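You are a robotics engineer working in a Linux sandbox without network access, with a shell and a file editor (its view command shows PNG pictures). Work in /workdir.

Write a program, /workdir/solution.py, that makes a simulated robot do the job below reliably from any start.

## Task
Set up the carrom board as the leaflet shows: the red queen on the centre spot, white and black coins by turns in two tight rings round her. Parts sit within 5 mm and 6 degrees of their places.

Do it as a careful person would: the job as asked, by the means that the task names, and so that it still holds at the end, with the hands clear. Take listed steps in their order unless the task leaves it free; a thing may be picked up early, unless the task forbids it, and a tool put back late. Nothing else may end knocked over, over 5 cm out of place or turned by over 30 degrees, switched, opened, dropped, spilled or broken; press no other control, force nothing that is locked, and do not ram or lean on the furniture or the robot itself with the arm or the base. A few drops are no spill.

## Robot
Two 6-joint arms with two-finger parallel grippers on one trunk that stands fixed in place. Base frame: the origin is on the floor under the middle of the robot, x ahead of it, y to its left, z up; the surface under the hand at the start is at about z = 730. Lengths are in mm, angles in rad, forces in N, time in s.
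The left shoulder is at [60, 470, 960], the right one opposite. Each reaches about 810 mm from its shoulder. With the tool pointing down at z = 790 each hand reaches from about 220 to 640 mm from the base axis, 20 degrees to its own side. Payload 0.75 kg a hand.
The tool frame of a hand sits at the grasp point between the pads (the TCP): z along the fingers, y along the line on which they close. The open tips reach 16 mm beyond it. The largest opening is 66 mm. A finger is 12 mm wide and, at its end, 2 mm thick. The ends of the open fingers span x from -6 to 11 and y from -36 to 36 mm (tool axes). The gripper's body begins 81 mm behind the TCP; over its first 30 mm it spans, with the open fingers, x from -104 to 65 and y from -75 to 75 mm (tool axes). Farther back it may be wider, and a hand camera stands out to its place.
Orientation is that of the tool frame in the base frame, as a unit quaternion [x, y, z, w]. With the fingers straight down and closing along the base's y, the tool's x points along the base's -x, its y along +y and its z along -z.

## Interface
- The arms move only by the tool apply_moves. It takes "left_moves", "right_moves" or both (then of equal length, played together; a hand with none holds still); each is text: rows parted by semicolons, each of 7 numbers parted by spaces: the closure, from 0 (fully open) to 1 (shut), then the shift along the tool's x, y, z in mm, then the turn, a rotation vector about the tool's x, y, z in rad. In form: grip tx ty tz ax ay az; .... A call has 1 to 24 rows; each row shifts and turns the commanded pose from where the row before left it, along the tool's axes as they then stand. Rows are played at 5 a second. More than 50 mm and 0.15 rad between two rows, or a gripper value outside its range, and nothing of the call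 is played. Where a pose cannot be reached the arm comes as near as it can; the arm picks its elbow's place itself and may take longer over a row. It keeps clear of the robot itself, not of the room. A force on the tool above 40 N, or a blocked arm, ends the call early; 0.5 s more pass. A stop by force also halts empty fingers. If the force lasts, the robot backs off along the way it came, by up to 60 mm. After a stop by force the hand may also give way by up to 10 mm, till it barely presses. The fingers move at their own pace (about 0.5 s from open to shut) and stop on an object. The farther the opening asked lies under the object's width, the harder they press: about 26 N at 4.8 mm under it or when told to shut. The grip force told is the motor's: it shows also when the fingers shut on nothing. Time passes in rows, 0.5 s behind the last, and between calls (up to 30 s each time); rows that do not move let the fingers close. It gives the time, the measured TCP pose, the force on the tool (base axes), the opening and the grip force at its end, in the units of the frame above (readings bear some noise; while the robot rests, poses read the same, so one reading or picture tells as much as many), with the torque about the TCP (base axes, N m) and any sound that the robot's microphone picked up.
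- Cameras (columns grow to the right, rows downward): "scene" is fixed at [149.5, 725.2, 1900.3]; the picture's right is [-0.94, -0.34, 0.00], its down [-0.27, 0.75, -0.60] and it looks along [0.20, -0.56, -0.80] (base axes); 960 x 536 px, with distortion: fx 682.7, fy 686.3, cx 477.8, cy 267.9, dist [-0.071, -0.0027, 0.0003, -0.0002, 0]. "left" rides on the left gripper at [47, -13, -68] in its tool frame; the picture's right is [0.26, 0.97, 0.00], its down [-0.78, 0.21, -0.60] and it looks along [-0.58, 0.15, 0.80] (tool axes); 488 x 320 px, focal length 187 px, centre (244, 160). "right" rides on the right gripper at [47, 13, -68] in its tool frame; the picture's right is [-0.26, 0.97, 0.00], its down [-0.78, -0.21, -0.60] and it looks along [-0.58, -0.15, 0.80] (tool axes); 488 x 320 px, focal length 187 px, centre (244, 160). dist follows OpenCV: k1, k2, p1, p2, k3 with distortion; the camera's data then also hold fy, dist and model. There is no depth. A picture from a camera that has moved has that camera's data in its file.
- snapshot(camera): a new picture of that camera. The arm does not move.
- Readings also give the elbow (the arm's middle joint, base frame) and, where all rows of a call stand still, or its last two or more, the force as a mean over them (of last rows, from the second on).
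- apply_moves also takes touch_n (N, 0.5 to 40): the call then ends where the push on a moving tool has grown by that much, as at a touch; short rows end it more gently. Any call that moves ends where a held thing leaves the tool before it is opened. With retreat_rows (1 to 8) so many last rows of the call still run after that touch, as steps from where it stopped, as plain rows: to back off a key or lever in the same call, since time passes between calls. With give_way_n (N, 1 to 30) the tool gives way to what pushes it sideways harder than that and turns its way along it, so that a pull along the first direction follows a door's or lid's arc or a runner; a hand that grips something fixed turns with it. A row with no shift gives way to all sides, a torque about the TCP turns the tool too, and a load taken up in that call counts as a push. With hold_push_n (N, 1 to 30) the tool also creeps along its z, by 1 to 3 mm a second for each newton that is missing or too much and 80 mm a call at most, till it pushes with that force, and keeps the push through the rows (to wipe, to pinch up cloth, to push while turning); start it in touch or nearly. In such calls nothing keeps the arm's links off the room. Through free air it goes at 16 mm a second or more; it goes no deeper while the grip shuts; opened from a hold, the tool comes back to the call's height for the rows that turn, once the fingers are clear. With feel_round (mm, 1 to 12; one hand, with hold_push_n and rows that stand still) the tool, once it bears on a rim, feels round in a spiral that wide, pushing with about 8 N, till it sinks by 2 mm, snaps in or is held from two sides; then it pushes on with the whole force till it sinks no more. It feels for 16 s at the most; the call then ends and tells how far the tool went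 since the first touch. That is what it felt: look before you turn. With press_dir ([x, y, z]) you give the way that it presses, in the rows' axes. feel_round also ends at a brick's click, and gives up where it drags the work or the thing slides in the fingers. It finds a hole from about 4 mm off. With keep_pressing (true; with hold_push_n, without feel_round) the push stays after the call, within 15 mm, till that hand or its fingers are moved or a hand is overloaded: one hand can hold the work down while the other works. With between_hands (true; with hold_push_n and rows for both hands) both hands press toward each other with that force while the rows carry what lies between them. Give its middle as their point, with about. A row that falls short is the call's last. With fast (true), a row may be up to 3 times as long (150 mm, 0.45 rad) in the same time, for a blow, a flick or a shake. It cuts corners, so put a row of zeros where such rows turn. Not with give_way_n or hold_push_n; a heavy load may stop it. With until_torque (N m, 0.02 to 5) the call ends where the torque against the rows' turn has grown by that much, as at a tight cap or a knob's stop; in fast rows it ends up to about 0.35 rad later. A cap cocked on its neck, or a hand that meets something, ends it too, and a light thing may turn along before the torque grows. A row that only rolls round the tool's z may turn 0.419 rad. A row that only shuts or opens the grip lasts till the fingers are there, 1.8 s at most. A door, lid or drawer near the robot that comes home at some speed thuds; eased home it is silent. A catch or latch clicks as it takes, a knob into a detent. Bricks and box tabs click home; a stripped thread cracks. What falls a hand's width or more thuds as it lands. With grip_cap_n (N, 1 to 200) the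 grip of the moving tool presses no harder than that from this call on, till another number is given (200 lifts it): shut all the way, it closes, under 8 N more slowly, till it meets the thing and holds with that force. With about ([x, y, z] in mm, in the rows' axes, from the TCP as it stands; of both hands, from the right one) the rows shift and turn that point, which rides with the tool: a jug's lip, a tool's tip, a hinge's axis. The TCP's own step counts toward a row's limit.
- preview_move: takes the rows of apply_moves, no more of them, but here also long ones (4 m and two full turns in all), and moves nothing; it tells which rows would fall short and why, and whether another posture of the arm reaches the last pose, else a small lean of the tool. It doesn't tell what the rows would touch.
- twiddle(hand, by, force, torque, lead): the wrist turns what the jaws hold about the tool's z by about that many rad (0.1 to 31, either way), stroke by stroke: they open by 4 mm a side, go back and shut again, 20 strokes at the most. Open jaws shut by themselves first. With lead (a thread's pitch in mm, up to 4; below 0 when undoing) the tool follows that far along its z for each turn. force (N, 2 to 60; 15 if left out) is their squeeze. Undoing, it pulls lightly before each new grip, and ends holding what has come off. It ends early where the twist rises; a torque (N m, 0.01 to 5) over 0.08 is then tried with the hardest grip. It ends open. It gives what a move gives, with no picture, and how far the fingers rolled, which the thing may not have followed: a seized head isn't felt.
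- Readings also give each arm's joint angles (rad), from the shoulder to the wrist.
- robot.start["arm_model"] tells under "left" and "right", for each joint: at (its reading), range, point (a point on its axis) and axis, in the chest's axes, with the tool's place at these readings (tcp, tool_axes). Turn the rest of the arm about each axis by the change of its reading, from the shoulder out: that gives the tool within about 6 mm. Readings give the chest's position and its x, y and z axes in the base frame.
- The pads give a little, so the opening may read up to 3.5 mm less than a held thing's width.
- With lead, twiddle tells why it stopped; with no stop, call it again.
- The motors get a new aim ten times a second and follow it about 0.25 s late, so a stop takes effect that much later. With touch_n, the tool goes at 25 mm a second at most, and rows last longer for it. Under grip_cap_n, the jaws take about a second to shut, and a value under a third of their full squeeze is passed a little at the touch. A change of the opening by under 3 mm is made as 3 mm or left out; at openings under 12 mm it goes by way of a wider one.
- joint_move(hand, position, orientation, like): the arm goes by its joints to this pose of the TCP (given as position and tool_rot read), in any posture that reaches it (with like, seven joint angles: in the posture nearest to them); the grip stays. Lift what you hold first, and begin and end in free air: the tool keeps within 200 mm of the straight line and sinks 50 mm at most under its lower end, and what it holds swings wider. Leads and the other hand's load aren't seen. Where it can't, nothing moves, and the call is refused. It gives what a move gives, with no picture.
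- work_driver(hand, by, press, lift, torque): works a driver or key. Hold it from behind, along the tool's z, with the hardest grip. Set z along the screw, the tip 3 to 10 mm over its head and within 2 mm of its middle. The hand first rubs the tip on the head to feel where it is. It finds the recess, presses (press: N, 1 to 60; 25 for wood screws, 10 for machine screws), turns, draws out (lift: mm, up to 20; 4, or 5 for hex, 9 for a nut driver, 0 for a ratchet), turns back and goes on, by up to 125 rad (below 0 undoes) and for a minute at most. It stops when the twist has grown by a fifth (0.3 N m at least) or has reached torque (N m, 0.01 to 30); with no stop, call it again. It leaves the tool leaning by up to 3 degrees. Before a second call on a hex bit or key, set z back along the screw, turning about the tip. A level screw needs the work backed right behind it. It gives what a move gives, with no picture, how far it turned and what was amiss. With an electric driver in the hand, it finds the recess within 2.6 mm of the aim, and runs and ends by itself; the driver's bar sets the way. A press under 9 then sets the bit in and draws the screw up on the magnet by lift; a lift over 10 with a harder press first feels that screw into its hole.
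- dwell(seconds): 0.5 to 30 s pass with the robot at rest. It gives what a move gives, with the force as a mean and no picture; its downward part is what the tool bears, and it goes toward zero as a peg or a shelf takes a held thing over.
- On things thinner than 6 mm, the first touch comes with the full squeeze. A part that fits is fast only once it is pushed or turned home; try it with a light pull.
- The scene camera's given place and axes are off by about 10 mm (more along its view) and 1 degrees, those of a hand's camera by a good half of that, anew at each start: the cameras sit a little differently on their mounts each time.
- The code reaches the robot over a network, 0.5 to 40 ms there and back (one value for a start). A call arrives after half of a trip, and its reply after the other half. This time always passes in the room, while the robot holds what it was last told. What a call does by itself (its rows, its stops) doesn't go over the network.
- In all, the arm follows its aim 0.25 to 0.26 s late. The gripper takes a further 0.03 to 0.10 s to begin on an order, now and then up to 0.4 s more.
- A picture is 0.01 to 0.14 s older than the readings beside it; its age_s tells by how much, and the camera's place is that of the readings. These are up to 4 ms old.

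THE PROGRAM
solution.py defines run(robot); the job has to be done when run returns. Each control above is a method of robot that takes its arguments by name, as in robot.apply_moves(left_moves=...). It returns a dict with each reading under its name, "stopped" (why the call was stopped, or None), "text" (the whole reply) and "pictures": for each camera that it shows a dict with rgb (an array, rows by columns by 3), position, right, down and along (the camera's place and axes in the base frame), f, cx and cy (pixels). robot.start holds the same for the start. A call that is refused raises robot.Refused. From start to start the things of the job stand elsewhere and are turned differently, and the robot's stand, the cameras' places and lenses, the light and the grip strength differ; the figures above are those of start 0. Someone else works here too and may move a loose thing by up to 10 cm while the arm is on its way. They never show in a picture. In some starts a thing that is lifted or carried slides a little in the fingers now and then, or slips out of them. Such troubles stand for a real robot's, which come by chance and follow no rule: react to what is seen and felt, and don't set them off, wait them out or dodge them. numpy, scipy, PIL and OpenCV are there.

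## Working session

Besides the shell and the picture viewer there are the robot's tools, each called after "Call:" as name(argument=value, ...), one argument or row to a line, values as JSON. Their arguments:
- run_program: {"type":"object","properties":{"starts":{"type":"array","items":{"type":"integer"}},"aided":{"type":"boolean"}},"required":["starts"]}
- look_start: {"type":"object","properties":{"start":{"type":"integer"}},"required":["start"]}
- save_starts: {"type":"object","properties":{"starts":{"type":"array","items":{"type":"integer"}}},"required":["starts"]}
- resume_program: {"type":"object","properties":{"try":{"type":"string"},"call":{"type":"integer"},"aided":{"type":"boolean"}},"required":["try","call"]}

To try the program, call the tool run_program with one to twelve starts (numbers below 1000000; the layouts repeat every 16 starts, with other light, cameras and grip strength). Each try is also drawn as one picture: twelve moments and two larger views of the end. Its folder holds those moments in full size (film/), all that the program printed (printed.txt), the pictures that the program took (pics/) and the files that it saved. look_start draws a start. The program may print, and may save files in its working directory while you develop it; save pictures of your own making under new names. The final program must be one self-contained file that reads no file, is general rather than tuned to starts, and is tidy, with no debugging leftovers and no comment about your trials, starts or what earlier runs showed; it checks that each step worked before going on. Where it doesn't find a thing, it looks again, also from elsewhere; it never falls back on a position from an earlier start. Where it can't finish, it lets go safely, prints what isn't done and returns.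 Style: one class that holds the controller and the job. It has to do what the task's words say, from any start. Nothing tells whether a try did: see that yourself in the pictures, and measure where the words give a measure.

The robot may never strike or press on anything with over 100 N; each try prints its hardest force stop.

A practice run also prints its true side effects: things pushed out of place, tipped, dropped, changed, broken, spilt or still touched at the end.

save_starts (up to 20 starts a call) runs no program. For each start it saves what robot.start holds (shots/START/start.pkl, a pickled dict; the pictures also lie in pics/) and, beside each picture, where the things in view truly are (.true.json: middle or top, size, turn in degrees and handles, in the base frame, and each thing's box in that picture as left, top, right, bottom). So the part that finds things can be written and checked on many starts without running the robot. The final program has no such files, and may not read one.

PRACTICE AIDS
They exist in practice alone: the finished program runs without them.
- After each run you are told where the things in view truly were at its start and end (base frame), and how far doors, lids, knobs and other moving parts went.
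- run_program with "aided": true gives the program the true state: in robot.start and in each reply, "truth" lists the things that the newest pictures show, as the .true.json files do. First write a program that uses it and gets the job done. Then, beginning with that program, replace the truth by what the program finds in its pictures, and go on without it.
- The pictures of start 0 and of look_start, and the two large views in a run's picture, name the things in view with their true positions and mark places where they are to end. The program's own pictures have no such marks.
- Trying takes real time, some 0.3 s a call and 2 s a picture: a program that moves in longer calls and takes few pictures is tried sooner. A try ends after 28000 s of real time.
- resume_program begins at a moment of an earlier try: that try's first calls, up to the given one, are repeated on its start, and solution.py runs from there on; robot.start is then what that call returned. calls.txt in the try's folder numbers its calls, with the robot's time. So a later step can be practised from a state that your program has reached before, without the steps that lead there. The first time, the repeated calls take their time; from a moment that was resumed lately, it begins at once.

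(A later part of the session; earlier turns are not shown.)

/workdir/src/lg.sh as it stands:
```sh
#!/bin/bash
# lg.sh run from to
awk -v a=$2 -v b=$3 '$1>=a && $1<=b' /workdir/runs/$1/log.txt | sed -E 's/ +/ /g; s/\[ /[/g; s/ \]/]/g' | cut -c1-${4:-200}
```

View /workdir/tmp/a.png

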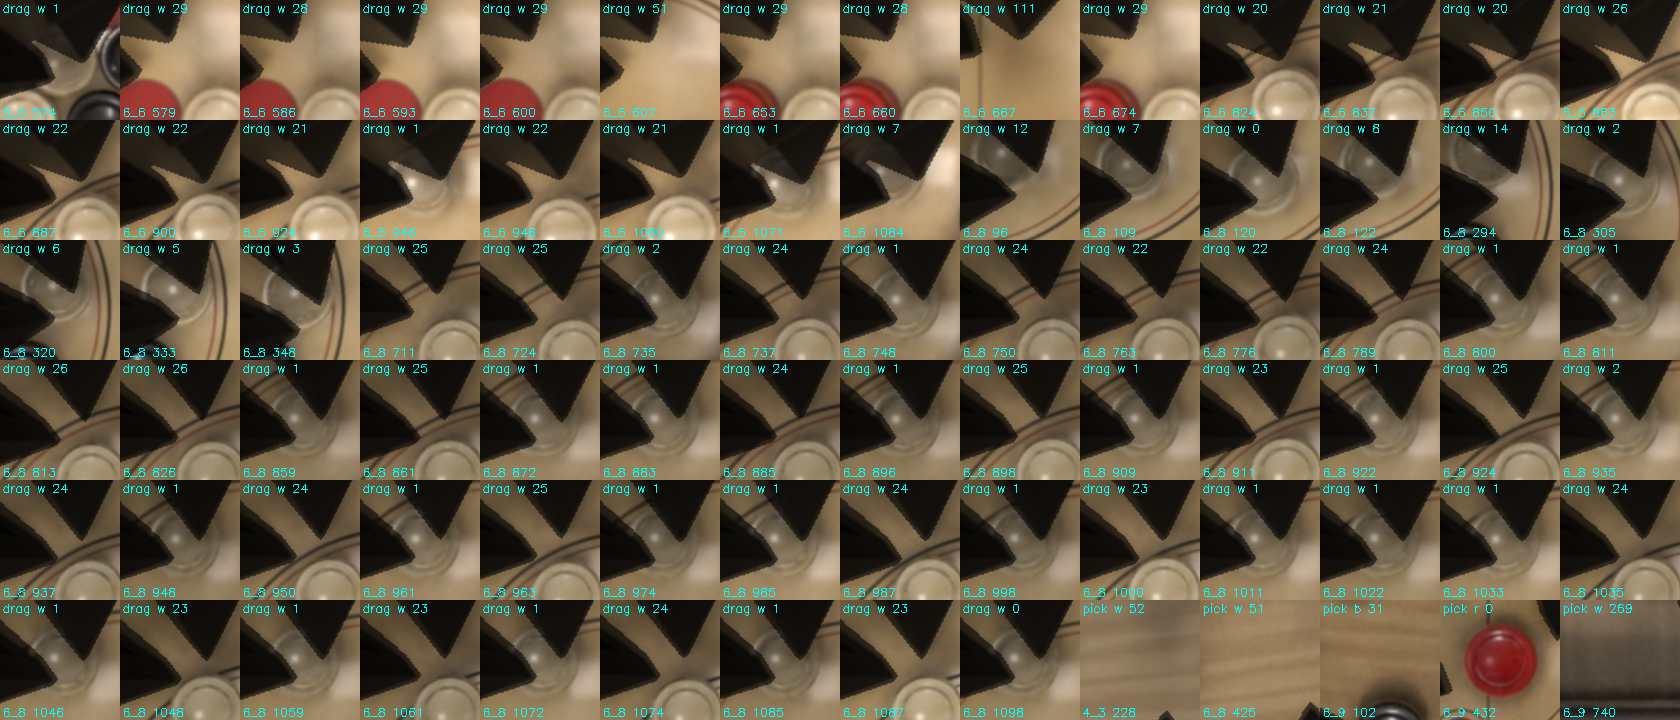

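```bash
cd /workdir/src; grep -n "def " old/p4.py; sed -n '/def slide/,/^    def [a-z_]*(/p;/def drag/,/^    def [a-z_]*(/p' old/p4.py | head -60; ./lg.sh 016_start8 88 96 170;  ./lg.sh 016_start8 127 156 170; ./lg.sh 016_start8 66 76 150 | grep look
```

```text
4:    def grip_offset(tilt):
8:    def note_coins(self, view, middle, span):
12:        def stale(coin):
20:    def clearance(self, stance, opening, others):
35:    def plan_grip(self, hand, coin, tilt):
52:    def pick(self, hand, coin, stance):
85:    def refit(self, view, coin):
92:    def holding(self, hand):
95:    def held_coin(self, view):
105:    def lay(self, hand, target, bearing, tolerance):
113:        def miss():
139:    def park(self, hand):
143:    def in_base(self, point):
146:    def search_board(self):
154:    def calibrate(self, hand):
173:    def survey(self, hand, points):
178:    def coin_at(self, place, within):
182:    def spares(self, kind):
186:    def fill(self, place):
206:    def set_up(self):
231:def run(robot):
88 look 1 heel [-16.7 -18.5 91.] [50.4 18.9] corr [-0.5 0.3 0.1]
88 seen w19.9,34.6,-0(1.0)
88 STATE - - - - - - - - - - - - - - - - - - - | loose bbbbbbbbbrwwwwwwwww
88 DRAG white [19.9 34.6 -0.1] [30.8 53.3 0.]
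89 drive r 9 goal [5.2 21.8 29.9] err [1.2 -0.8 -0.8] dq [63 308 -400 -93 129 274] lag [5 -10 -7 -6 -1 2]
90 look 1 heel [7.1 20.4 28.7] [41. 15.4] corr [0.7 -0.6 -0.4]
90 coin [19.5 34.6 -0.1] rel [18.6 2.6 -28.8] sup 0.62
91 drive r 4 goal [11.6 27.7 14.9] err [-1.4 -0.6 -0.9] dq [7 27 0 0 -61 0] lag [3 -8 -1 3 -10 -3]
92 look 1 heel [10.7 26.4 13.8] [41.1 16.9] corr [0.5 -0.6 -0.2]
92 coin [19.5 34.6 -0.] rel [12. 0.4 -13.8] sup 0.47
93 drive r 2 goal [14.2 30. 5.5] err [-1.5 -1.6 1.1] dq [2 17 0 0 -40 0] lag [5 -3 -3 1 -16 -3]
94 look 1 heel [13.2 29. 7.5] [41.1 17.9] corr [0.5 0.6 0.9]
94 coin [19.7 34.7 -0.] rel [8.6 -0. -7.5] sup 0.47
95 drive r 4 goal [22.6 44.9 6.] err [-0.7 -1.4 1.9] dq [14 12 0 0 -93 0] lag [5 -3 4 1 -20 -3]
96 look 1 heel [22.3 42.7 7.5] [41.5 21.9] corr [0.4 -0.8 -0.4]
96 RECOVER
127 look 1 heel [-14.4 -18.8 91.] [50.7 19.2] corr [-0.2 0.6 0.9]
127 seen w27.2,44.3,-0(1.0)
127 STATE w9.7 - - - - - - - - - - - - - - - - - - | loose bbbbbbbbbrwwwwwwww
127 DRAG white [27.2 44.3 -0.1] [30.8 53.3 0.]
128 drive r 9 goal [12.6 31.4 29.9] err [2.1 -0.8 -0.6] dq [67 318 -412 -76 91 270] lag [4 -16 5 0 -5 5]
129 look 1 heel [14.3 30.4 28.3] [41.7 18.] corr [-0.3 -0.3 -1.]
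129 coin [26.7 44. -0.1] rel [18.4 2. -28.4] sup 0.60
130 drive r 4 goal [18.8 37.1 14.9] err [-3.3 0.3 -3.8] dq [6 26 0 0 -61 0] lag [1 -14 6 2 -10 0]
131 look 1 heel [16.1 37.1 11.7] [41.9 19.4] corr [0.6 -0.3 0.5]
131 coin [26.7 44. -0.1] rel [12.5 -1.9 -11.7] sup 0.48
132 drive r 3 goal [21.5 39.4 5.4] err [-1. -0.7 1.9] dq [-1 14 0 0 -42 0] lag [-3 -8 7 0 -16 0]
133 look 1 heel [20.7 37.8 7.] [41.6 20.6] corr [0.2 -0.9 -0.3]
133 coin [28.8 45. -0.1] rel [10.8 -0. -7.1] sup 0.40
134 drive r 3 goal [22.4 45. 5.5] err [1.8 -3.2 1.] dq [8 6 0 0 -32 0] lag [7 -6 7 5 -12 -4]
135 look 1 heel [24.4 41.9 7.] [41.6 22.] corr [0.2 0.1 0.5]
135 coin [32.6 48.5 -0.1] rel [10.6 -0.5 -7.1] sup 0.48
136 drive r 1 goal [22.8 46. 5.5] err [1.6 -1.4 1.5] dq [7 3 0 0 -8 0] lag [9 -7 13 7 -15 -9]
137 look 1 heel [24.5 44.4 7.] [41.5 22.2] corr [0.1 -0.2 -0.]
137 coin [32.9 51.7 -0.] rel [11.2 -0.1 -7.] sup 0.45
138 drive r 1 goal [22.7 45.8 5.5] err [2.2 -1. 1.8] dq [3 2 0 0 2 0] lag [11 -3 9 7 4 -5]
139 look 1 heel [24.6 44.8 6.7] [41.7 22.4] corr [-0.3 0. -0.6]
139 coin [33. 52. -0.] rel [11.1 -0.2 -6.8] sup 0.40
140 drive r 1 goal [22.8 45.9 5.2] err [1.6 -1.4 1.3] dq [3 2 0 0 3 0] lag [13 -1 7 7 6 -4]
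141 look 1 heel [24.3 45. 6.7] [41.8 22.4] corr [-0.1 0.5 0.2]
141 coin [32.7 51.9 -0.] rel [10.9 -0.4 -6.8] sup 0.40
142 drive r 1 goal [22.7 46.2 5.2] err [1. -0.6 1.3] dq [3 2 0 0 1 0] lag [12 0 7 7 7 -4]
143 look 1 heel [24.1 45.4 6.7] [41.9 22.4] corr [0.4 -0.3 0.2]
143 coin [32.4 52.3 -0.] rel [10.8 -0.4 -6.8] sup 0.38
144 drive r 1 goal [22.7 46.3 5.2] err [0.7 -0.8 2.2] dq [2 2 0 0 1 0] lag [13 1 11 7 1 -4]
145 look 1 heel [22.8 45.5 6.5] [42. 22.1] corr [-0.6 0. -0.9]
145 coin [32.3 52.3 -0.] rel [11.6 -1.3 -6.6] sup 0.40
146 drive r 1 goal [21.5 46.4 5.] err [1.1 -0.6 2.2] dq [2 2 0 0 0 0] lag [13 2 11 7 -1 -4]
147 look 1 heel [22.5 45.8 6.5] [42. 22.1] corr [-0.1 -0. -0.7]
147 coin [32. 52.6 -0.] rel [11.6 -1.4 -6.6] sup 0.40
148 drive r 1 goal [21.4 46.5 5.] err [1.5 -0.4 2.3] dq [2 2 0 0 0 0] lag [14 3 11 7 2 -4]
149 look 1 heel [22.3 46.1 6.4] [42. 22.1] corr [-0.6 0. -0.9]
149 coin [31.9 52.8 -0.] rel [11.6 -1.3 -6.5] sup 0.40
150 drive r 1 goal [21.4 46.5 4.9] err [1.1 -0.7 1.1] dq [1 2 0 0 0 0] lag [15 4 7 7 5 -4]
151 look 1 heel [22.2 46.3 6.2] [42. 22.2] corr [-0.2 0.6 0.2]
151 coin [31.8 53. -0.] rel [11.6 -1.4 -6.3] sup 0.40
152 drive r 1 goal [21.4 46.6 4.7] err [0.5 0.4 1.1] dq [1 2 0 0 0 0] lag [13 5 6 7 7 -4]
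153 look 1 heel [22.1 46.8 6.3] [42.1 22.2] corr [0.3 -0.2 0.5]
153 coin [31.6 53.4 -0.] rel [11.5 -1.4 -6.3] sup 0.40
154 drive r 8 goal [22.1 46.8 36.3] err [-2.8 1.8 -2.9] dq [-1 -51 0 0 49 0] lag [-2 -60 7 2 -3 -4]
155 drive r 6 goal [-15.8 -19.4 90.] err [1.1 0.4 2.] dq [-86 -326 426 80 -23 -271] lag [-3 -49 -1 3 7 -5]
156 look 1 heel [-14.9 -18.5 92.] [50.5 19.4] corr [-0.3 0.4 -0.1]
156 seen w30.7,56.6,-0(0.7)
156 STATE w3.3 - - - - - - - - - - - - - - - - - - | loose bbbbbbbbbrwwwwwwww
156 DRAG white [30.7 56.6 -0.] [30.8 53.3 0.]
68 look 1 heel [-140.7 104.7 34.3] [-74.5 19.6] corr [0.2 -0.3 0.8]
71 look 1 heel [-141.4 75.4 28.] [68.2 17.] corr [0.3 -0.7 -2.]
73 look 1 heel [-140.9 77.9 9.3] [68.4 17.2] corr [0.4 0.1 -0.1]
75 look 1 heel [-138.4 82.7 -1.] [68.3 18.4] corr [-0.2 0.2 0.]
```

```bash
cd /workdir/src; ls -la; cat mk.sh; cat p1.py
```

```text
total 164
drwxr-xr-x  3 agent agent  4096 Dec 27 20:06 .
drwxr-xr-x 10 agent agent  4096 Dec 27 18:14 ..
-rw-r--r--  1 agent agent  4081 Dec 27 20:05 dbg.py
-rw-r--r--  1 agent agent   760 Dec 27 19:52 ds.py
-rw-r--r--  1 agent agent   321 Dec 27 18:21 ed.py
-rwxr-xr-x  1 agent agent   156 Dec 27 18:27 lg.sh
-rwxr-xr-x  1 agent agent   261 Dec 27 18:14 mk.sh
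drwxr-xr-x  2 agent agent  4096 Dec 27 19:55 old
-rw-r--r--  1 agent agent 13313 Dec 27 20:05 p1.py
-rw-r--r--  1 agent agent 15698 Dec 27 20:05 p2.py
-rw-r--r--  1 agent agent 12154 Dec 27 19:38 p3.py
-rw-r--r--  1 agent agent 21833 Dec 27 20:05 p4.py
-rw-r--r--  1 agent agent  2193 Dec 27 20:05 pic.py
-rw-r--r--  1 agent agent   836 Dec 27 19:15 st.py
-rw-r--r--  1 agent agent  2336 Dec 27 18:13 t1.py
-rw-r--r--  1 agent agent  1903 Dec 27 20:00 t10.py
-rw-r--r--  1 agent agent  1403 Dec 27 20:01 t11.py
-rw-r--r--  1 agent agent   995 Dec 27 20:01 t12.py
-rw-r--r--  1 agent agent  1497 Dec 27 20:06 t13.py
-rw-r--r--  1 agent agent   978 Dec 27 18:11 t2.py
-rw-r--r--  1 agent agent   950 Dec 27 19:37 t3.py
-rw-r--r--  1 agent agent   639 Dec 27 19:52 t4.py
-rw-r--r--  1 agent agent  1592 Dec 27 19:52 t5.py
-rw-r--r--  1 agent agent  1666 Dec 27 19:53 t6.py
-rw-r--r--  1 agent agent  2529 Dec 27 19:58 t7.py
-rw-r--r--  1 agent agent  1063 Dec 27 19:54 t8.py
-rw-r--r--  1 agent agent   836 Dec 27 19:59 t9.py
-rw-r--r--  1 agent agent  1264 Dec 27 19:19 x1.py
#!/bin/bash
# mk.sh [limit|final]
cd /workdir/src
if [ "$1" = final ]; then cat p1.py p2.py p3.py p4.py > ../solution.py
else (cat p1.py p2.py p3.py p4.py dbg.py; echo "LIMIT=${1:-99999}") > ../solution.py; fi
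python3 -m py_compile ../solution.py && echo built
"""Set up a carrom board: the queen in the centre, two rings of coins round her.

All places are in the board's frame (mm): the origin on the centre spot, x away
from the robot, z up.  The hand cameras find their pose from the marks printed
on the board, which corrects the joint readings.  The left hand brings the coins
on its side to the board.  The right hand sets each coin down a little short of
its place and pushes it home slowly, as coins glide on the board.  The pattern
is inspected after every coin, and one that is off is drawn back by its top.
"""
from collections import Counter
from types import SimpleNamespace

import cv2
import numpy as np
from scipy.spatial.transform import Rotation

HANDS = ("left", "right")
SIDE = {"left": -1, "right": 1}
JOINTS = [0, 1, 3, 4, 5, 6]          # the third of the seven readings is no joint
WAIST, SHOULDER, ELBOW, FOREARM, WRIST = range(5)
FULL_OPEN = 66.0
WRIST_TO_TCP = 199.7
REACH = 587.0                        # shoulder to wrist, with the shoulder near its stop
LEAST_TILT, MOST_TILT = 0.33, 0.72   # of the fingers from the vertical
LEAST_SWING = 0.15                   # of their lean from the arm's direction, for the last joint's stop
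TRAVEL_HEIGHT = 42.0
PICK_OPENING, NARROW_OPENING = 44.0, 14.0
GRIP_OFFSET, PUSH_OFFSET = 5.5, 23.5     # of a coin's middle ahead of the heel
STAND_FRONT, STAND_TOP = 215.0, 850.0    # the robot's stand with a margin, base frame
HEEL = np.array([-6.2, 0.0, 17.0])   # lowest edge of the leaning fingers, tool axes

RADIUS, THICKNESS = 15.0, 8.0        # of a coin
RIM, FACE = 12.5, 7.3                # radius and height of the ridge round its face
PITCH = 30.8                         # between neighbours in the pattern
FRAME_INNER, FRAME_OUTER, FRAME_TOP = 220.0, 250.0, 14.0
TRAY_FLOOR = -8.0
POCKETS = np.array([(x, y) for x in (-198, 198) for y in (-198, 198)], float)
RED_DOTS = np.array([(0, 0)] + [(sx * x, sy * y) for x, y in ((154, 124), (124, 154))
                                for sx in (-1, 1) for sy in (-1, 1)], float)
BLACK_LINE, RED_LINE, RED_EDGE = range(3)

LAY_BEARING = np.pi / 3              # along a row of the pattern, so the fingers pass between its coins
RING_ROAD = 115.0                    # radius on which coins are carried round the pattern
RELAYS = np.array([(-135, 90, 0), (-90, 140, 0), (-160, 35, 0), (-35, 160, 0), (-160, -25, 0)], float)
PARKING = {"left": np.array([-110.0, 350.0, 90.0]), "right": np.array([-70.0, -260.0, 90.0])}
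CALIBRATION = {"left": [(-110, 110, 70), (-70, 120, 60), (-120, 130, 140), (-100, 110, 60), (-160, 60, 80),
                        (-20, 190, 90)],
               "right": [(-40, -110, 60), (-110, -20, 60), (-60, -60, 130), (-110, 100, 60), (-140, -150, 60),
                         (40, -170, 70)]}
LOOKOUTS = np.array([(x, y, 0) for x in (-60, -180) for y in (-480, -330, -130, 60, 200, 330, 480)]
                    + [(70, y, 0) for y in (-480, -330, -150, 180, 330, 480)] + [(-270, -60, 0)], float)

# Rows of the estimated state: per arm the joint offsets, the camera's shift on
# its mount and the joints' play in the present pose; then the robot's base.
OFFSET, MOUNT, PLAY = ({"left": k, "right": k + 3} for k in range(3))
BASE = 6
ARM_SIGMA = [[0.02, 0.025, 0.03, 0.04, 0.04, 0.04], [0.012] * 3 + [7.0] * 3,
             [0.0007, 0.001, 0.001, 0.0015, 0.0015, 0.0015]]
BASE_SIGMA = [1e-5, 1e-5, 0.5, 300.0, 300.0, 1.5]


def turn(vector):
    return cv2.Rodrigues(np.asarray(vector, float))[0]


def rotation_vector(matrix):
    skew = np.array([matrix[2, 1] - matrix[1, 2], matrix[0, 2] - matrix[2, 0], matrix[1, 0] - matrix[0, 1]]) / 2
    sine = np.linalg.norm(skew) + 1e-12
    return skew / sine * np.arctan2(sine, (np.trace(matrix) - 1) / 2)


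def pose(position, rotation):
    result = np.eye(4)
    result[:3, :3], result[:3, 3] = rotation, position
    return result


def pose_from_axes(position, axes):
    return pose(position, Rotation.from_matrix(np.transpose(axes)).as_matrix())


def shifted(frame, step):
    """The frame, turned by step[:3] and shifted by step[3:]."""
    return pose(frame[:3, 3] + step[3:], turn(step[:3]) @ frame[:3, :3])


def step_between(start, end):
    return np.r_[rotation_vector(end[:3, :3] @ start[:3, :3].T), end[:3, 3] - start[:3, 3]]


def transform(frame, points):
    return np.asarray(points, float) @ frame[:3, :3].T + frame[:3, 3]


def heading(angle):
    """Level unit vectors."""
    return np.stack([np.cos(angle), np.sin(angle), np.zeros_like(angle, float)], -1)


SPOKES = heading(np.arange(60) * np.pi / 30)


def at_height(xy, z):
    xy = np.asarray(xy, float)[..., :2]
    return np.concatenate([xy, np.full(xy.shape[:-1] + (1,), z)], -1)


def distance(a, b):
    """Level distance."""
    return np.linalg.norm(np.asarray(a)[..., :2] - np.asarray(b)[..., :2], axis=-1)


def distance_from_way(point, start, end):
    """Level distance from the straight way between two points."""
    way = (end - start)[:2]
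    return distance(point, start[:2] + way * np.clip((point - start)[:2] @ way / (way @ way + 1e-9), 0, 1))


def off_centre(point):
    """The distance from the centre as the square frame measures it."""
    return np.abs(np.asarray(point)[..., :2]).max(-1)


def project(view, camera, points):
    local = (np.asarray(points, float) - camera[:3, 3]) @ camera[:3, :3]
    return view.focal * local[..., :2] / np.maximum(local[..., 2:], 1.0) + view.centre


def on_plane(view, pixels, z):
    rays = at_height((pixels - view.centre) / view.focal, 1.0) @ view.camera[:3, :3].T
    return view.camera[:3, 3] + rays * (z - view.camera[2, 3]) / np.minimum(rays[..., 2:], -1e-3)


def sample(image, pixels):
    pixels = np.asarray(pixels, np.float32)
    return cv2.remap(image, pixels.reshape(-1, pixels.shape[-2], 2), None,
                     cv2.INTER_LINEAR).reshape(pixels.shape[:-1] + image.shape[2:])


def robust_fit(residuals, x, information, scale, noise):
    """Gauss-Newton against a zero-mean prior, blind to residuals well over scale."""
    for _ in range(4):
        errors = residuals(x)
        jacobian = np.stack([residuals(x + d) - errors for d in 1e-4 * np.eye(len(x))], 1) / 1e-4
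        weights = (noise * (1 + (errors / scale) ** 2)) ** -2
        total = jacobian.T @ (weights[:, None] * jacobian) + information
        x = x - np.linalg.solve(total, jacobian.T @ (weights * errors) + information @ x)
    return x, total, residuals(x)


def board_marks():
    """Points on the printed marks, each with its outward normal and its kind."""
    marks = []

    def circle(centre, radius, kind, count):
        normals = heading((np.arange(count) + 0.5) * 2 * np.pi / count)
        marks.append((at_height(centre, 0) + radius * normals, normals, np.full(count, kind)))

    def line(start, end, angle, count):
        marks.append((at_height(np.linspace(start, end, count), 0),
                      heading(np.full(count, angle)), np.full(count, BLACK_LINE)))

    circle((0, 0), 81.35, BLACK_LINE, 180)
    circle((0, 0), 77.0, RED_LINE, 120)
    for dot in RED_DOTS[1:]:
        circle(dot, 8.45, RED_EDGE, 14)
    for k in range(4):
        angle = k * np.pi / 2
        quarter = turn([0, 0, angle])[:2, :2]
        for x in (142, 166):
            line(quarter @ (x, -106), quarter @ (x, 106), angle, 44)
        line(quarter @ (112, 112), quarter @ (160, 160), angle - np.pi / 4, 16)
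        circle(quarter @ (93.9, 93.9), 16.65, BLACK_LINE, 24)
    return [np.concatenate(part) for part in zip(*marks)]


def pattern():
    """The places of the leaflet, in the order of laying: from the far side to the near."""
    places = [("red", np.zeros(3))]
    for k in range(6):
        angle = k * np.pi / 3
        places += [("black" if k % 2 else "white", PITCH * heading(angle)),
                   ("white", 2 * PITCH * heading(angle)),
                   ("black", np.sqrt(3) * PITCH * heading(angle + np.pi / 6))]
    places.sort(key=lambda place: (-round(place[1] @ heading(LAY_BEARING)), np.linalg.norm(place[1])))
    return [SimpleNamespace(kind=kind, at=at, repairs=0) for kind, at in places]


def new_coin(kind, at, support, upright=False):
    """A coin as far as it is known: at is the middle of its underside, or of its foot if it is upright."""
    return SimpleNamespace(kind=kind, at=at, support=support, upright=upright, failures=0)


class Interrupted(Exception):
    """A step was cut short and has to be begun anew."""


class Unfinished(Exception):
    """The job cannot go on."""


class Carrom:
    """Controller and job."""

    def __init__(self, robot):
        self.robot = robot
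        self.reading = robot.start
        self.model = robot.start["arm_model"]
        self.chest = np.array(robot.start["chest position"], float)
        self.marks, self.mark_normals, self.mark_kinds = board_marks()
        self.state = np.zeros((7, 6))
        self.covariance = np.diag(np.ravel(ARM_SIGMA * 2 + [BASE_SIGMA]) ** 2)
        self.state[BASE, 3:] = -550.0, 100.0, -744.0
        self.flange, self.nominal_mount = {}, {}
        for hand in HANDS:
            picture = robot.start["pictures"][hand]
            self.flange[hand] = pose_from_axes(self.model[hand]["tcp"], self.model[hand]["tool_axes"])
            camera = pose_from_axes(picture["position"], [picture[axis] for axis in ("right", "down", "along")])
            self.nominal_mount[hand] = np.linalg.inv(self.forward(hand, self.joints(hand))) @ camera
        self.places, self.coins = pattern(), []
        self.stock = Counter(place.kind for place in self.places)
        self.last_seen = {kind: np.zeros(3) for kind in self.stock}
        self.calibrated, self.active = [], "right"
        self.aim = {hand: self.joints(hand) for hand in HANDS}
        self.way = {hand: np.ones(6) for hand in HANDS}
        self.extra_lag = {hand: np.zeros((2, 6)) for hand in HANDS}
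        self.command = dict.fromkeys(HANDS)
        self.opening = dict.fromkeys(HANDS, FULL_OPEN)
        self.held = dict.fromkeys(HANDS)

    # ---- Where the hands truly are

    def joints(self, hand):
        return np.array(self.reading[hand + "_joint angles"], float)[JOINTS]

    def true_joints(self, hand):
        return self.joints(hand) + self.state[OFFSET[hand]] + self.state[PLAY[hand]]

    def width(self, hand):
        return self.reading[hand + "_grip_width"]

    def forward(self, hand, angles):
        """The tool's pose in the base frame at these joint angles."""
        model = self.model[hand]
        frame = pose(self.chest, np.eye(3))
        for angle, joint in zip(angles, JOINTS):
            point = np.array(model["point"][joint])
            rotation = turn(np.array(model["axis"][joint]) * (angle - model["at"][joint]))
            frame = frame @ pose(point - rotation @ point, rotation)
        return frame @ self.flange[hand]

    def base(self):
        return shifted(np.eye(4), self.state[BASE])

    def tool(self, hand, angles=None):
        return self.base() @ self.forward(hand, self.true_joints(hand) if angles is None else angles)

    def heel(self, hand, angles=None):
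        return transform(self.tool(hand, angles), HEEL)

    def mount(self, hand):
        return shifted(self.nominal_mount[hand], self.state[MOUNT[hand]])

    def camera(self, hand):
        return self.tool(hand) @ self.mount(hand)

    def loosen(self, row, sigma):
        """Forget how well one row of the state is known."""
        rows = slice(6 * row, 6 * row + 6)
        self.covariance[rows] = self.covariance[:, rows] = 0
        self.covariance[rows, rows] = np.diag(np.square(sigma))

    def fuse(self, view, predict, match, reaches, least):
        """Kalman update from points of known place that are found in a picture.

        predict() is the camera's pose by the state; match(camera, reach) gives
        the points, their pixels and the directions along which these hold.
        The update is made only if at least so many of them agree.
        """
        prior, state = predict(), self.state
        columns = []
        for nudge in 1e-4 * np.eye(state.size):
            self.state = state + nudge.reshape(state.shape)
            columns.append(step_between(prior, predict()) / 1e-4)
        self.state = state
        jacobian = np.transpose(columns)
        spread = jacobian @ self.covariance @ jacobian.T
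        information, step = np.linalg.inv(spread), np.zeros(6)
        for reach in reaches:
            points, pixels, normals = match(shifted(prior, step), reach)
            if len(points) < least:
                return False
            scale = max(0.4, reach / 4)
            step, total, errors = robust_fit(
                lambda x: ((project(view, shifted(prior, x), points) - pixels) * normals).sum(1),
                step, information, scale, min(2 * scale, 2.0))
        if (np.abs(errors) < 1.75 * scale).sum() < max(least, len(errors) / 2):
            return False
        gain = self.covariance @ jacobian.T @ information
        for _ in range(3):
            missing = step_between(predict(), shifted(prior, step))
            self.state = self.state + (gain @ missing).reshape(state.shape)
        self.covariance = self.covariance - gain @ (spread - np.linalg.inv(total)) @ gain.T
        self.covariance = (self.covariance + self.covariance.T) / 2
        return True
```

```bash
cd /workdir/src; cat p2.py
```

```text
    # ---- Seeing the board and the fingers

    def picture(self, hand):
        """A new picture, as maps of the features that marks and coins show in."""
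        shot = self.robot.snapshot(camera=hand)["pictures"][hand]
        image = cv2.GaussianBlur(np.float32(shot["rgb"]), (0, 0), 0.7) + 4
        red, green, blue = cv2.split(image)
        ground = cv2.morphologyEx(image, cv2.MORPH_CLOSE, np.ones((7, 7), np.uint8))
        wood = cv2.erode(np.uint8((ground[..., 0] > 55) & (ground[..., 1] > 0.6 * ground[..., 0])), None)
        ink = (1 - image / ground) * wood[..., None]
        view = SimpleNamespace(
            hand=hand, image=image, focal=shot["f"], centre=np.array([shot["cx"], shot["cy"]]),
            camera=self.camera(hand), on_board=False, redness=(red - green) / (red + green + 20),
            warmth=(red - blue) / max(np.percentile(red - blue, 85), 30),
            black_ink=ink[..., 0], red_ink=1.5 * np.maximum(ink[..., 1] - ink[..., 0], 0),
            relief=np.log(cv2.GaussianBlur(np.float32(shot["rgb"]) @ np.float32([0.4, 0.25, 0.35]), (0, 0), 0.5) + 14))
        view.clear = self.clear_of_fingers(view)
        return view

    def clear_of_fingers(self, view):
        """Mask of the pixels that the hand's own fingers do not hide."""
        hulls = ([(-6, 5.5, 1, 16.5), (-14, 14, 22, -30), (-20, 12, 34, -62)],
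                 [(-14, 18, 30, -38), (-14, 20, 40, -62)])
        mask = np.ones(view.image.shape[:2], np.uint8)
        for side in (-1, 1):
            for hull in hulls:
                corners = [(x, side * (self.width(view.hand) / 2 + y), z)
                           for back, front, thick, z in hull for x in (back, front) for y in (0, thick)]
                pixels = np.clip(project(view, self.mount(view.hand), corners), -3000, 3000)
                cv2.fillConvexPoly(mask, cv2.convexHull(np.int32(pixels.round())), 0)
        mask[[0, -1]] = mask[:, [0, -1]] = 0
        return np.float32(cv2.erode(mask, np.ones((5, 5), np.uint8)))

    @staticmethod
    def cross_sections(view, camera, points, normals, reach):
        """Short rows of pixels across a level curve: the pixels, their normals, the rows."""
        pixels = project(view, camera, points)
        along = project(view, camera, points + 0.3 * np.cross((0, 0, 1), normals)) - pixels
        across = along[:, ::-1] * (-1, 1) / (np.linalg.norm(along, axis=1, keepdims=True) + 1e-9)
        offsets = np.arange(-reach - 1, reach + 1.01, 0.5)
        return across, pixels[:, None] + offsets[:, None] * across[:, None]

    @staticmethod
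    def peaks(rows, values, least):
        """The best peak of each row, the middle being favoured: its pixel and whether it counts."""
        count = values.shape[1]
        favour = np.exp(-0.5 * np.linspace(-1, 1, count) ** 2)
        inner = values[:, 1:-1]
        is_peak = (inner >= values[:, :-2]) & (inner >= values[:, 2:])
        best = np.argmax(inner * is_peak * favour[1:-1], 1) + 1
        row = np.arange(len(values))
        before, top, after = (values[row, best + k] for k in (-1, 0, 1))
        fraction = np.clip(0.5 * (before - after) / np.minimum(before - 2 * top + after, -1e-6), -1, 1)
        pixels = rows[row, best] + fraction[:, None] * (rows[:, 1] - rows[:, 0])
        return pixels, is_peak[row, best - 1] & (top > least)

    def match_marks(self, view, camera, reach):
        seen = sample(view.clear, project(view, camera, self.marks)) > 0.5
        for coin in self.coins:
            seen &= distance(self.marks, coin.at) > RADIUS + 4
        if not seen.any():
            return [], [], []
        points, kinds = self.marks[seen], self.mark_kinds[seen]
        across, rows = self.cross_sections(view, camera, points, self.mark_normals[seen], reach)
        normal = across[:, None]

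        def smooth(image, shift=0.0):
            return sum(sample(image, rows + shift * normal + k * normal[..., ::-1] * (1, -1))
                       for k in (-1, 0, 1)) / 3

        edge = (smooth(view.redness, -1) - smooth(view.redness, 1)) * (smooth(view.redness, -2.5) > 0.3)
        values = np.choose(kinds[:, None], [smooth(view.black_ink), smooth(view.red_ink), edge])
        pixels, found = self.peaks(rows, values, 0.07)
        return points[found], pixels[found], across[found]

    def track_board(self, view, reaches, least):
        view.on_board = self.fuse(view, lambda: self.camera(view.hand),
                                  lambda camera, reach: self.match_marks(view, camera, reach), reaches, least)
        view.camera = self.camera(view.hand)
        return view.on_board

    def look(self, hand):
        """A new picture, with the hand's pose corrected by the marks that it shows."""
        view = self.picture(hand)
        if not self.track_board(view, (5, 3, 2), 40):
            self.track_board(view, (14, 9, 6, 4, 2, 2), 60)
        return view

    def find_board(self, view, least):
        """Find the board anywhere in a picture: roughly by its red dots, then by all marks."""
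        _, _, boxes, pixels = cv2.connectedComponentsWithStats(np.uint8(view.redness * view.clear > 0.3))
        pixels = pixels[1:][boxes[1:, cv2.CC_STAT_AREA] >= 10]
        blobs = on_plane(view, pixels, 0.0)[:, :2]
        best, points, found = 0.0, [], []
        for yaw in np.linspace(-0.6, 0.6, 25):
            dots = RED_DOTS @ turn([0, 0, yaw])[:2, :2].T
            for shift in (blobs[:, None] - dots).reshape(-1, 2):
                gaps = distance((dots + shift)[:, None], blobs)
                score = np.exp(-0.5 * (gaps.min(1) / 12) ** 2).sum() - np.hypot(*shift) / 400 - abs(yaw)
                if score > best:
                    near = gaps.min(1) < 22
                    best, points, found = score, at_height(RED_DOTS[near], 0), pixels[gaps.argmin(1)[near]]
        if len(points) < least:
            return False
        pairs = np.repeat(points, 2, 0), np.repeat(found, 2, 0), np.tile(np.eye(2), (len(points), 1))
        saved = self.state.copy(), self.covariance.copy()
        if (self.fuse(view, lambda: self.camera(view.hand), lambda *_: pairs, (400, 60, 16, 10), 2 * least)
                and self.track_board(view, (10, 6, 4, 2, 2), 90)):
            return True
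        self.state, self.covariance = saved
        return False

    def fingertip_edges(self, view, side):
        """The two edges that a fingertip shows against the board, for fuse."""
        corners = np.array([(5.0, side * (self.width(view.hand) / 2 + thick), 16.0) for thick in (2, 0)])
        origin = project(view, self.mount(view.hand), corners[1]) - (45, 40)
        red = view.image[..., 0]
        patch = sample(red, origin + np.stack(np.meshgrid(*[np.arange(0, 90, 0.25)] * 2), -1))
        dark = cv2.threshold(np.uint8(np.minimum(patch, 160)), 0, 1, cv2.THRESH_BINARY_INV | cv2.THRESH_OTSU)[1]
        dark = cv2.morphologyEx(dark, cv2.MORPH_OPEN, cv2.getStructuringElement(cv2.MORPH_ELLIPSE, (11, 11)))
        labels = cv2.connectedComponents(dark)[1]
        border = labels[:, 0 if side < 0 else -1]
        if not border.any():
            return []
        finger = np.uint8(labels == np.bincount(border[border > 0]).argmax())
        outline = max(cv2.findContours(finger, cv2.RETR_EXTERNAL, cv2.CHAIN_APPROX_NONE)[0], key=len)[:, 0]
        outline = origin + np.roll(outline, -np.argmax(outline @ (-0.6 * side, -0.8)), 0) / 4
        if len(outline) < 200:
            return []
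        front, end = sorted((outline[16:60], outline[-60:-16]), key=lambda edge: -side * edge[:, 0].mean())
        edges = []
        for corner, edge in zip(corners, (front, end[np.linalg.norm(end - outline[0], axis=1) < 12])):
            if len(edge) < 10:
                continue
            normal = np.linalg.svd(edge - edge.mean(0))[2][1]
            rows = edge[:, None] + np.arange(-3, 3.01, 0.5)[:, None] * normal
            edge = self.peaks(rows, np.abs(sample(red, rows + normal / 2) - sample(red, rows - normal / 2)), 0)[0]
            edges.append((corner, edge.mean(0), np.linalg.svd(edge - edge.mean(0))[2][1]))
        return edges

    def fit_mount(self, view, edges):
        """Find how the camera sits on the hand from the fingertips' edges."""
        found = [np.array(part) for part in zip(*edges)]
        return len(edges) >= 10 and self.fuse(view, lambda: self.mount(view.hand), lambda *_: found,
                                              (200, 20, 8, 4, 2.4), 9)

    # ---- Seeing coins

    @staticmethod
    def rings(view, at, radii, z=FACE):
        """Pixels of circles round a coin's axis, spoke by spoke."""
        return project(view, view.camera, at + SPOKES[:, None] * np.asarray(radii)[:, None] + (0, 0, z))

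    def face_points(self, view, at, reach):
        """Match the groove and rim of a coin's face: points, their pixels, which are found, which in view."""
        radii = RIM + np.arange(-reach - 0.3, reach + 0.31, 0.3)
        rows = [self.rings(view, at, radii + offset) for offset in (-4.8, -2.4, 0, 2.0)]
        dish, groove, rim, side = (sample(view.relief, row) for row in rows)
        clear = np.minimum(sample(view.clear, rows[1]), sample(view.clear, rows[3])) > 0.5
        ridge = 0.5 * (dish - groove) + (rim - groove) + np.minimum(rim - side, rim - groove + 0.05)
        grooved = np.minimum(rim - groove, dish - groove + 0.02) > 0.012
        pixels, found = self.peaks(rows[2], ridge * clear, 0.03)
        return at + RIM * SPOKES + (0, 0, FACE), pixels, found & grooved.any(1), clear[:, len(radii) // 2]

    def outline_points(self, view, at, reach):
        """The same for the outline against the wood, which is all that a black coin shows from afar."""
        eye, rounding = view.camera[:3, 3], 1.5
        edge = at + (14.4 - rounding) * SPOKES
        slant = ((eye - edge) * SPOKES).sum(1, keepdims=True) / (eye[2] - at[2] - THICKNESS / 2)
        points = (edge + rounding * (SPOKES - slant * (0, 0, 1)) / np.hypot(1, slant)
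                  + np.where(slant > 0, rounding, THICKNESS - rounding) * (0, 0, 1))
        across, rows = self.cross_sections(view, view.camera, points, SPOKES, reach + 1.5)
        clear = sample(view.clear, rows) > 0.5
        rise = sample(view.warmth, rows + across[:, None]) - sample(view.warmth, rows - across[:, None])
        return points, *self.peaks(rows, rise * clear, 0.06), clear[:, clear.shape[1] // 2]

    def fit_coin(self, view, guess, slack):
        """The coin within about slack of guess, or None."""
        kind = self.colour(view, guess)
        if not kind:
            return None
        matchers = [self.face_points, self.outline_points][:1 + (kind == "black")]
        spokes = np.tile(SPOKES, (len(matchers), 1))
        height_sigma = 0.3 if self.floor_level(guess) == 0 else 3.5
        information, shift = np.diag(np.array([10.0, 10.0, height_sigma]) ** -2), np.zeros(3)
        pixels_per_mm = view.focal / np.linalg.norm(view.camera[:3, 3] - guess)
        for reach in (slack, 1.6, 1.2):
            points, pixels, found, visible = map(np.concatenate, zip(*(match(view, guess + shift, reach)
                                                                       for match in matchers)))
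            found &= visible
            if found.mean() < 0.2:
                return None
            across = self.cross_sections(view, view.camera, points, spokes, 0)[0][found]
            points, pixels, scale = points[found] - shift, pixels[found], reach / 3 * pixels_per_mm
            shift, _, errors = robust_fit(
                lambda x: ((project(view, view.camera, points + x) - pixels) * across).sum(1),
                shift, information, scale, 1.5 * scale)
        at, support = guess + shift, (np.abs(errors) < max(0.6, 0.55 * pixels_per_mm)).sum() / len(spokes)
        needed = (0.32 if kind == "black" else 0.42) if self.stands_out(view, kind, at) else 0.68
        if support < max(0.18, needed * visible.mean()) or distance(at, POCKETS).min() < 22:
            return None
        return new_coin(kind, at, support)

    def stands_out(self, view, kind, at):
        """Whether the rim differs from its surroundings as that of such a coin does."""
        pixels = self.rings(view, at, (12.3, 14.5, 17.5))
        pixels = pixels[(sample(view.clear, pixels[:, :2]) > 0.5).all(1)]
        if len(pixels) < 8:
            return False
        if kind == "red":
            return np.percentile(sample(view.redness, pixels)[:, 0], 20) > 0.18
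        if kind == "black":
            return np.percentile(sample(view.warmth, pixels) @ (-1, 0, 1), 70) > 0.3
        return np.median(sample(view.relief, pixels) @ (1, -1, 0)) > 0.06

    def colour(self, view, at):
        """The kind of coin that the colours at this place speak for, or None."""
        def colours(radii, z):
            pixels = self.rings(view, at, radii, z)
            return sample(view.image, pixels)[sample(view.clear, pixels) > 0.5]

        inside = colours((5, 7.5, 10, 12), FACE)
        reds, greens, blues = colours((22, 30, 45, 70, 100), 0).T
        wood = (reds > 50) & (reds < 1.7 * greens) & (reds > 1.25 * blues)
        if len(inside) < 30 or wood.sum() < 12:
            return None
        red, green, blue = np.median(inside, 0)
        if red > 1.7 * green and red > 50:
            return "red"
        if red < 0.66 * np.median(reds[wood]) and red - blue < 0.25 * np.median((reds - blues)[wood]) and blue > 0.8 * red:
            return "black"
        if red > 0.45 * np.median(reds[wood]) and blue / red > np.percentile(blues[wood] / reds[wood], 30):
            return "white"
        return None

    @staticmethod
    def floor_level(xy):
        """The height that a coin is likely to lie at."""
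        out = off_centre(xy)
        return 0.0 if out < FRAME_INNER else FRAME_TOP if out < FRAME_OUTER else TRAY_FLOOR

    def find_coins(self, view, middle, span, least_support=0.31):
        """All coins that the picture shows within span of middle."""
        steps = np.arange(-span - 16, span + 16, 0.8)
        grid = at_height(np.stack(np.meshgrid(steps, steps), -1) + middle[:2], self.floor_level(middle) + FACE)
        pixels = project(view, view.camera, grid)
        clear = cv2.erode(sample(view.clear, pixels), None)
        dx, dy = np.meshgrid(*[0.8 * np.arange(-23, 24)] * 2)
        radius = np.hypot(dx, dy) + 1e-6

        def ring(size, blur=0.6):
            weights = np.exp(-0.5 * ((radius - size) / blur) ** 2)
            return weights / weights.sum()

        visible, coins = np.maximum(cv2.filter2D(clear, -1, ring(RIM)), 0.6), []
        for image, rise in ((view.relief, 0.45 * ring(11.3) - 0.23 * ring(8.9) - 0.32 * ring(13.7)),
                            (view.warmth, 0.55 * ring(RADIUS, 1.2))):
            gy, gx = np.gradient(sample(image, pixels))
            weight = clear / (np.hypot(gx, gy) + 0.012)
            score = (cv2.filter2D(gx * weight, -1, rise * dx / radius)
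                     + cv2.filter2D(gy * weight, -1, rise * dy / radius)) / visible
            for face in grid[(score > 0.13) & (score == cv2.dilate(score, np.ones((19, 19))))]:
                level = self.floor_level(face)
                guess = at_height(on_plane(view, project(view, view.camera, face), level + FACE), level)
                if guess[0] < FRAME_OUTER and distance(guess, middle) < span:
                    coins.append(self.fit_coin(view, guess, 2.0))
        coins = sorted((coin for coin in coins if coin and coin.support > least_support), key=lambda coin: -coin.support)
        return [coin for k, coin in enumerate(coins)
                if all(distance(coin.at, other.at) > 22 for other in coins[:k])]

    def find_patches(self, view, kind):
        return []
```

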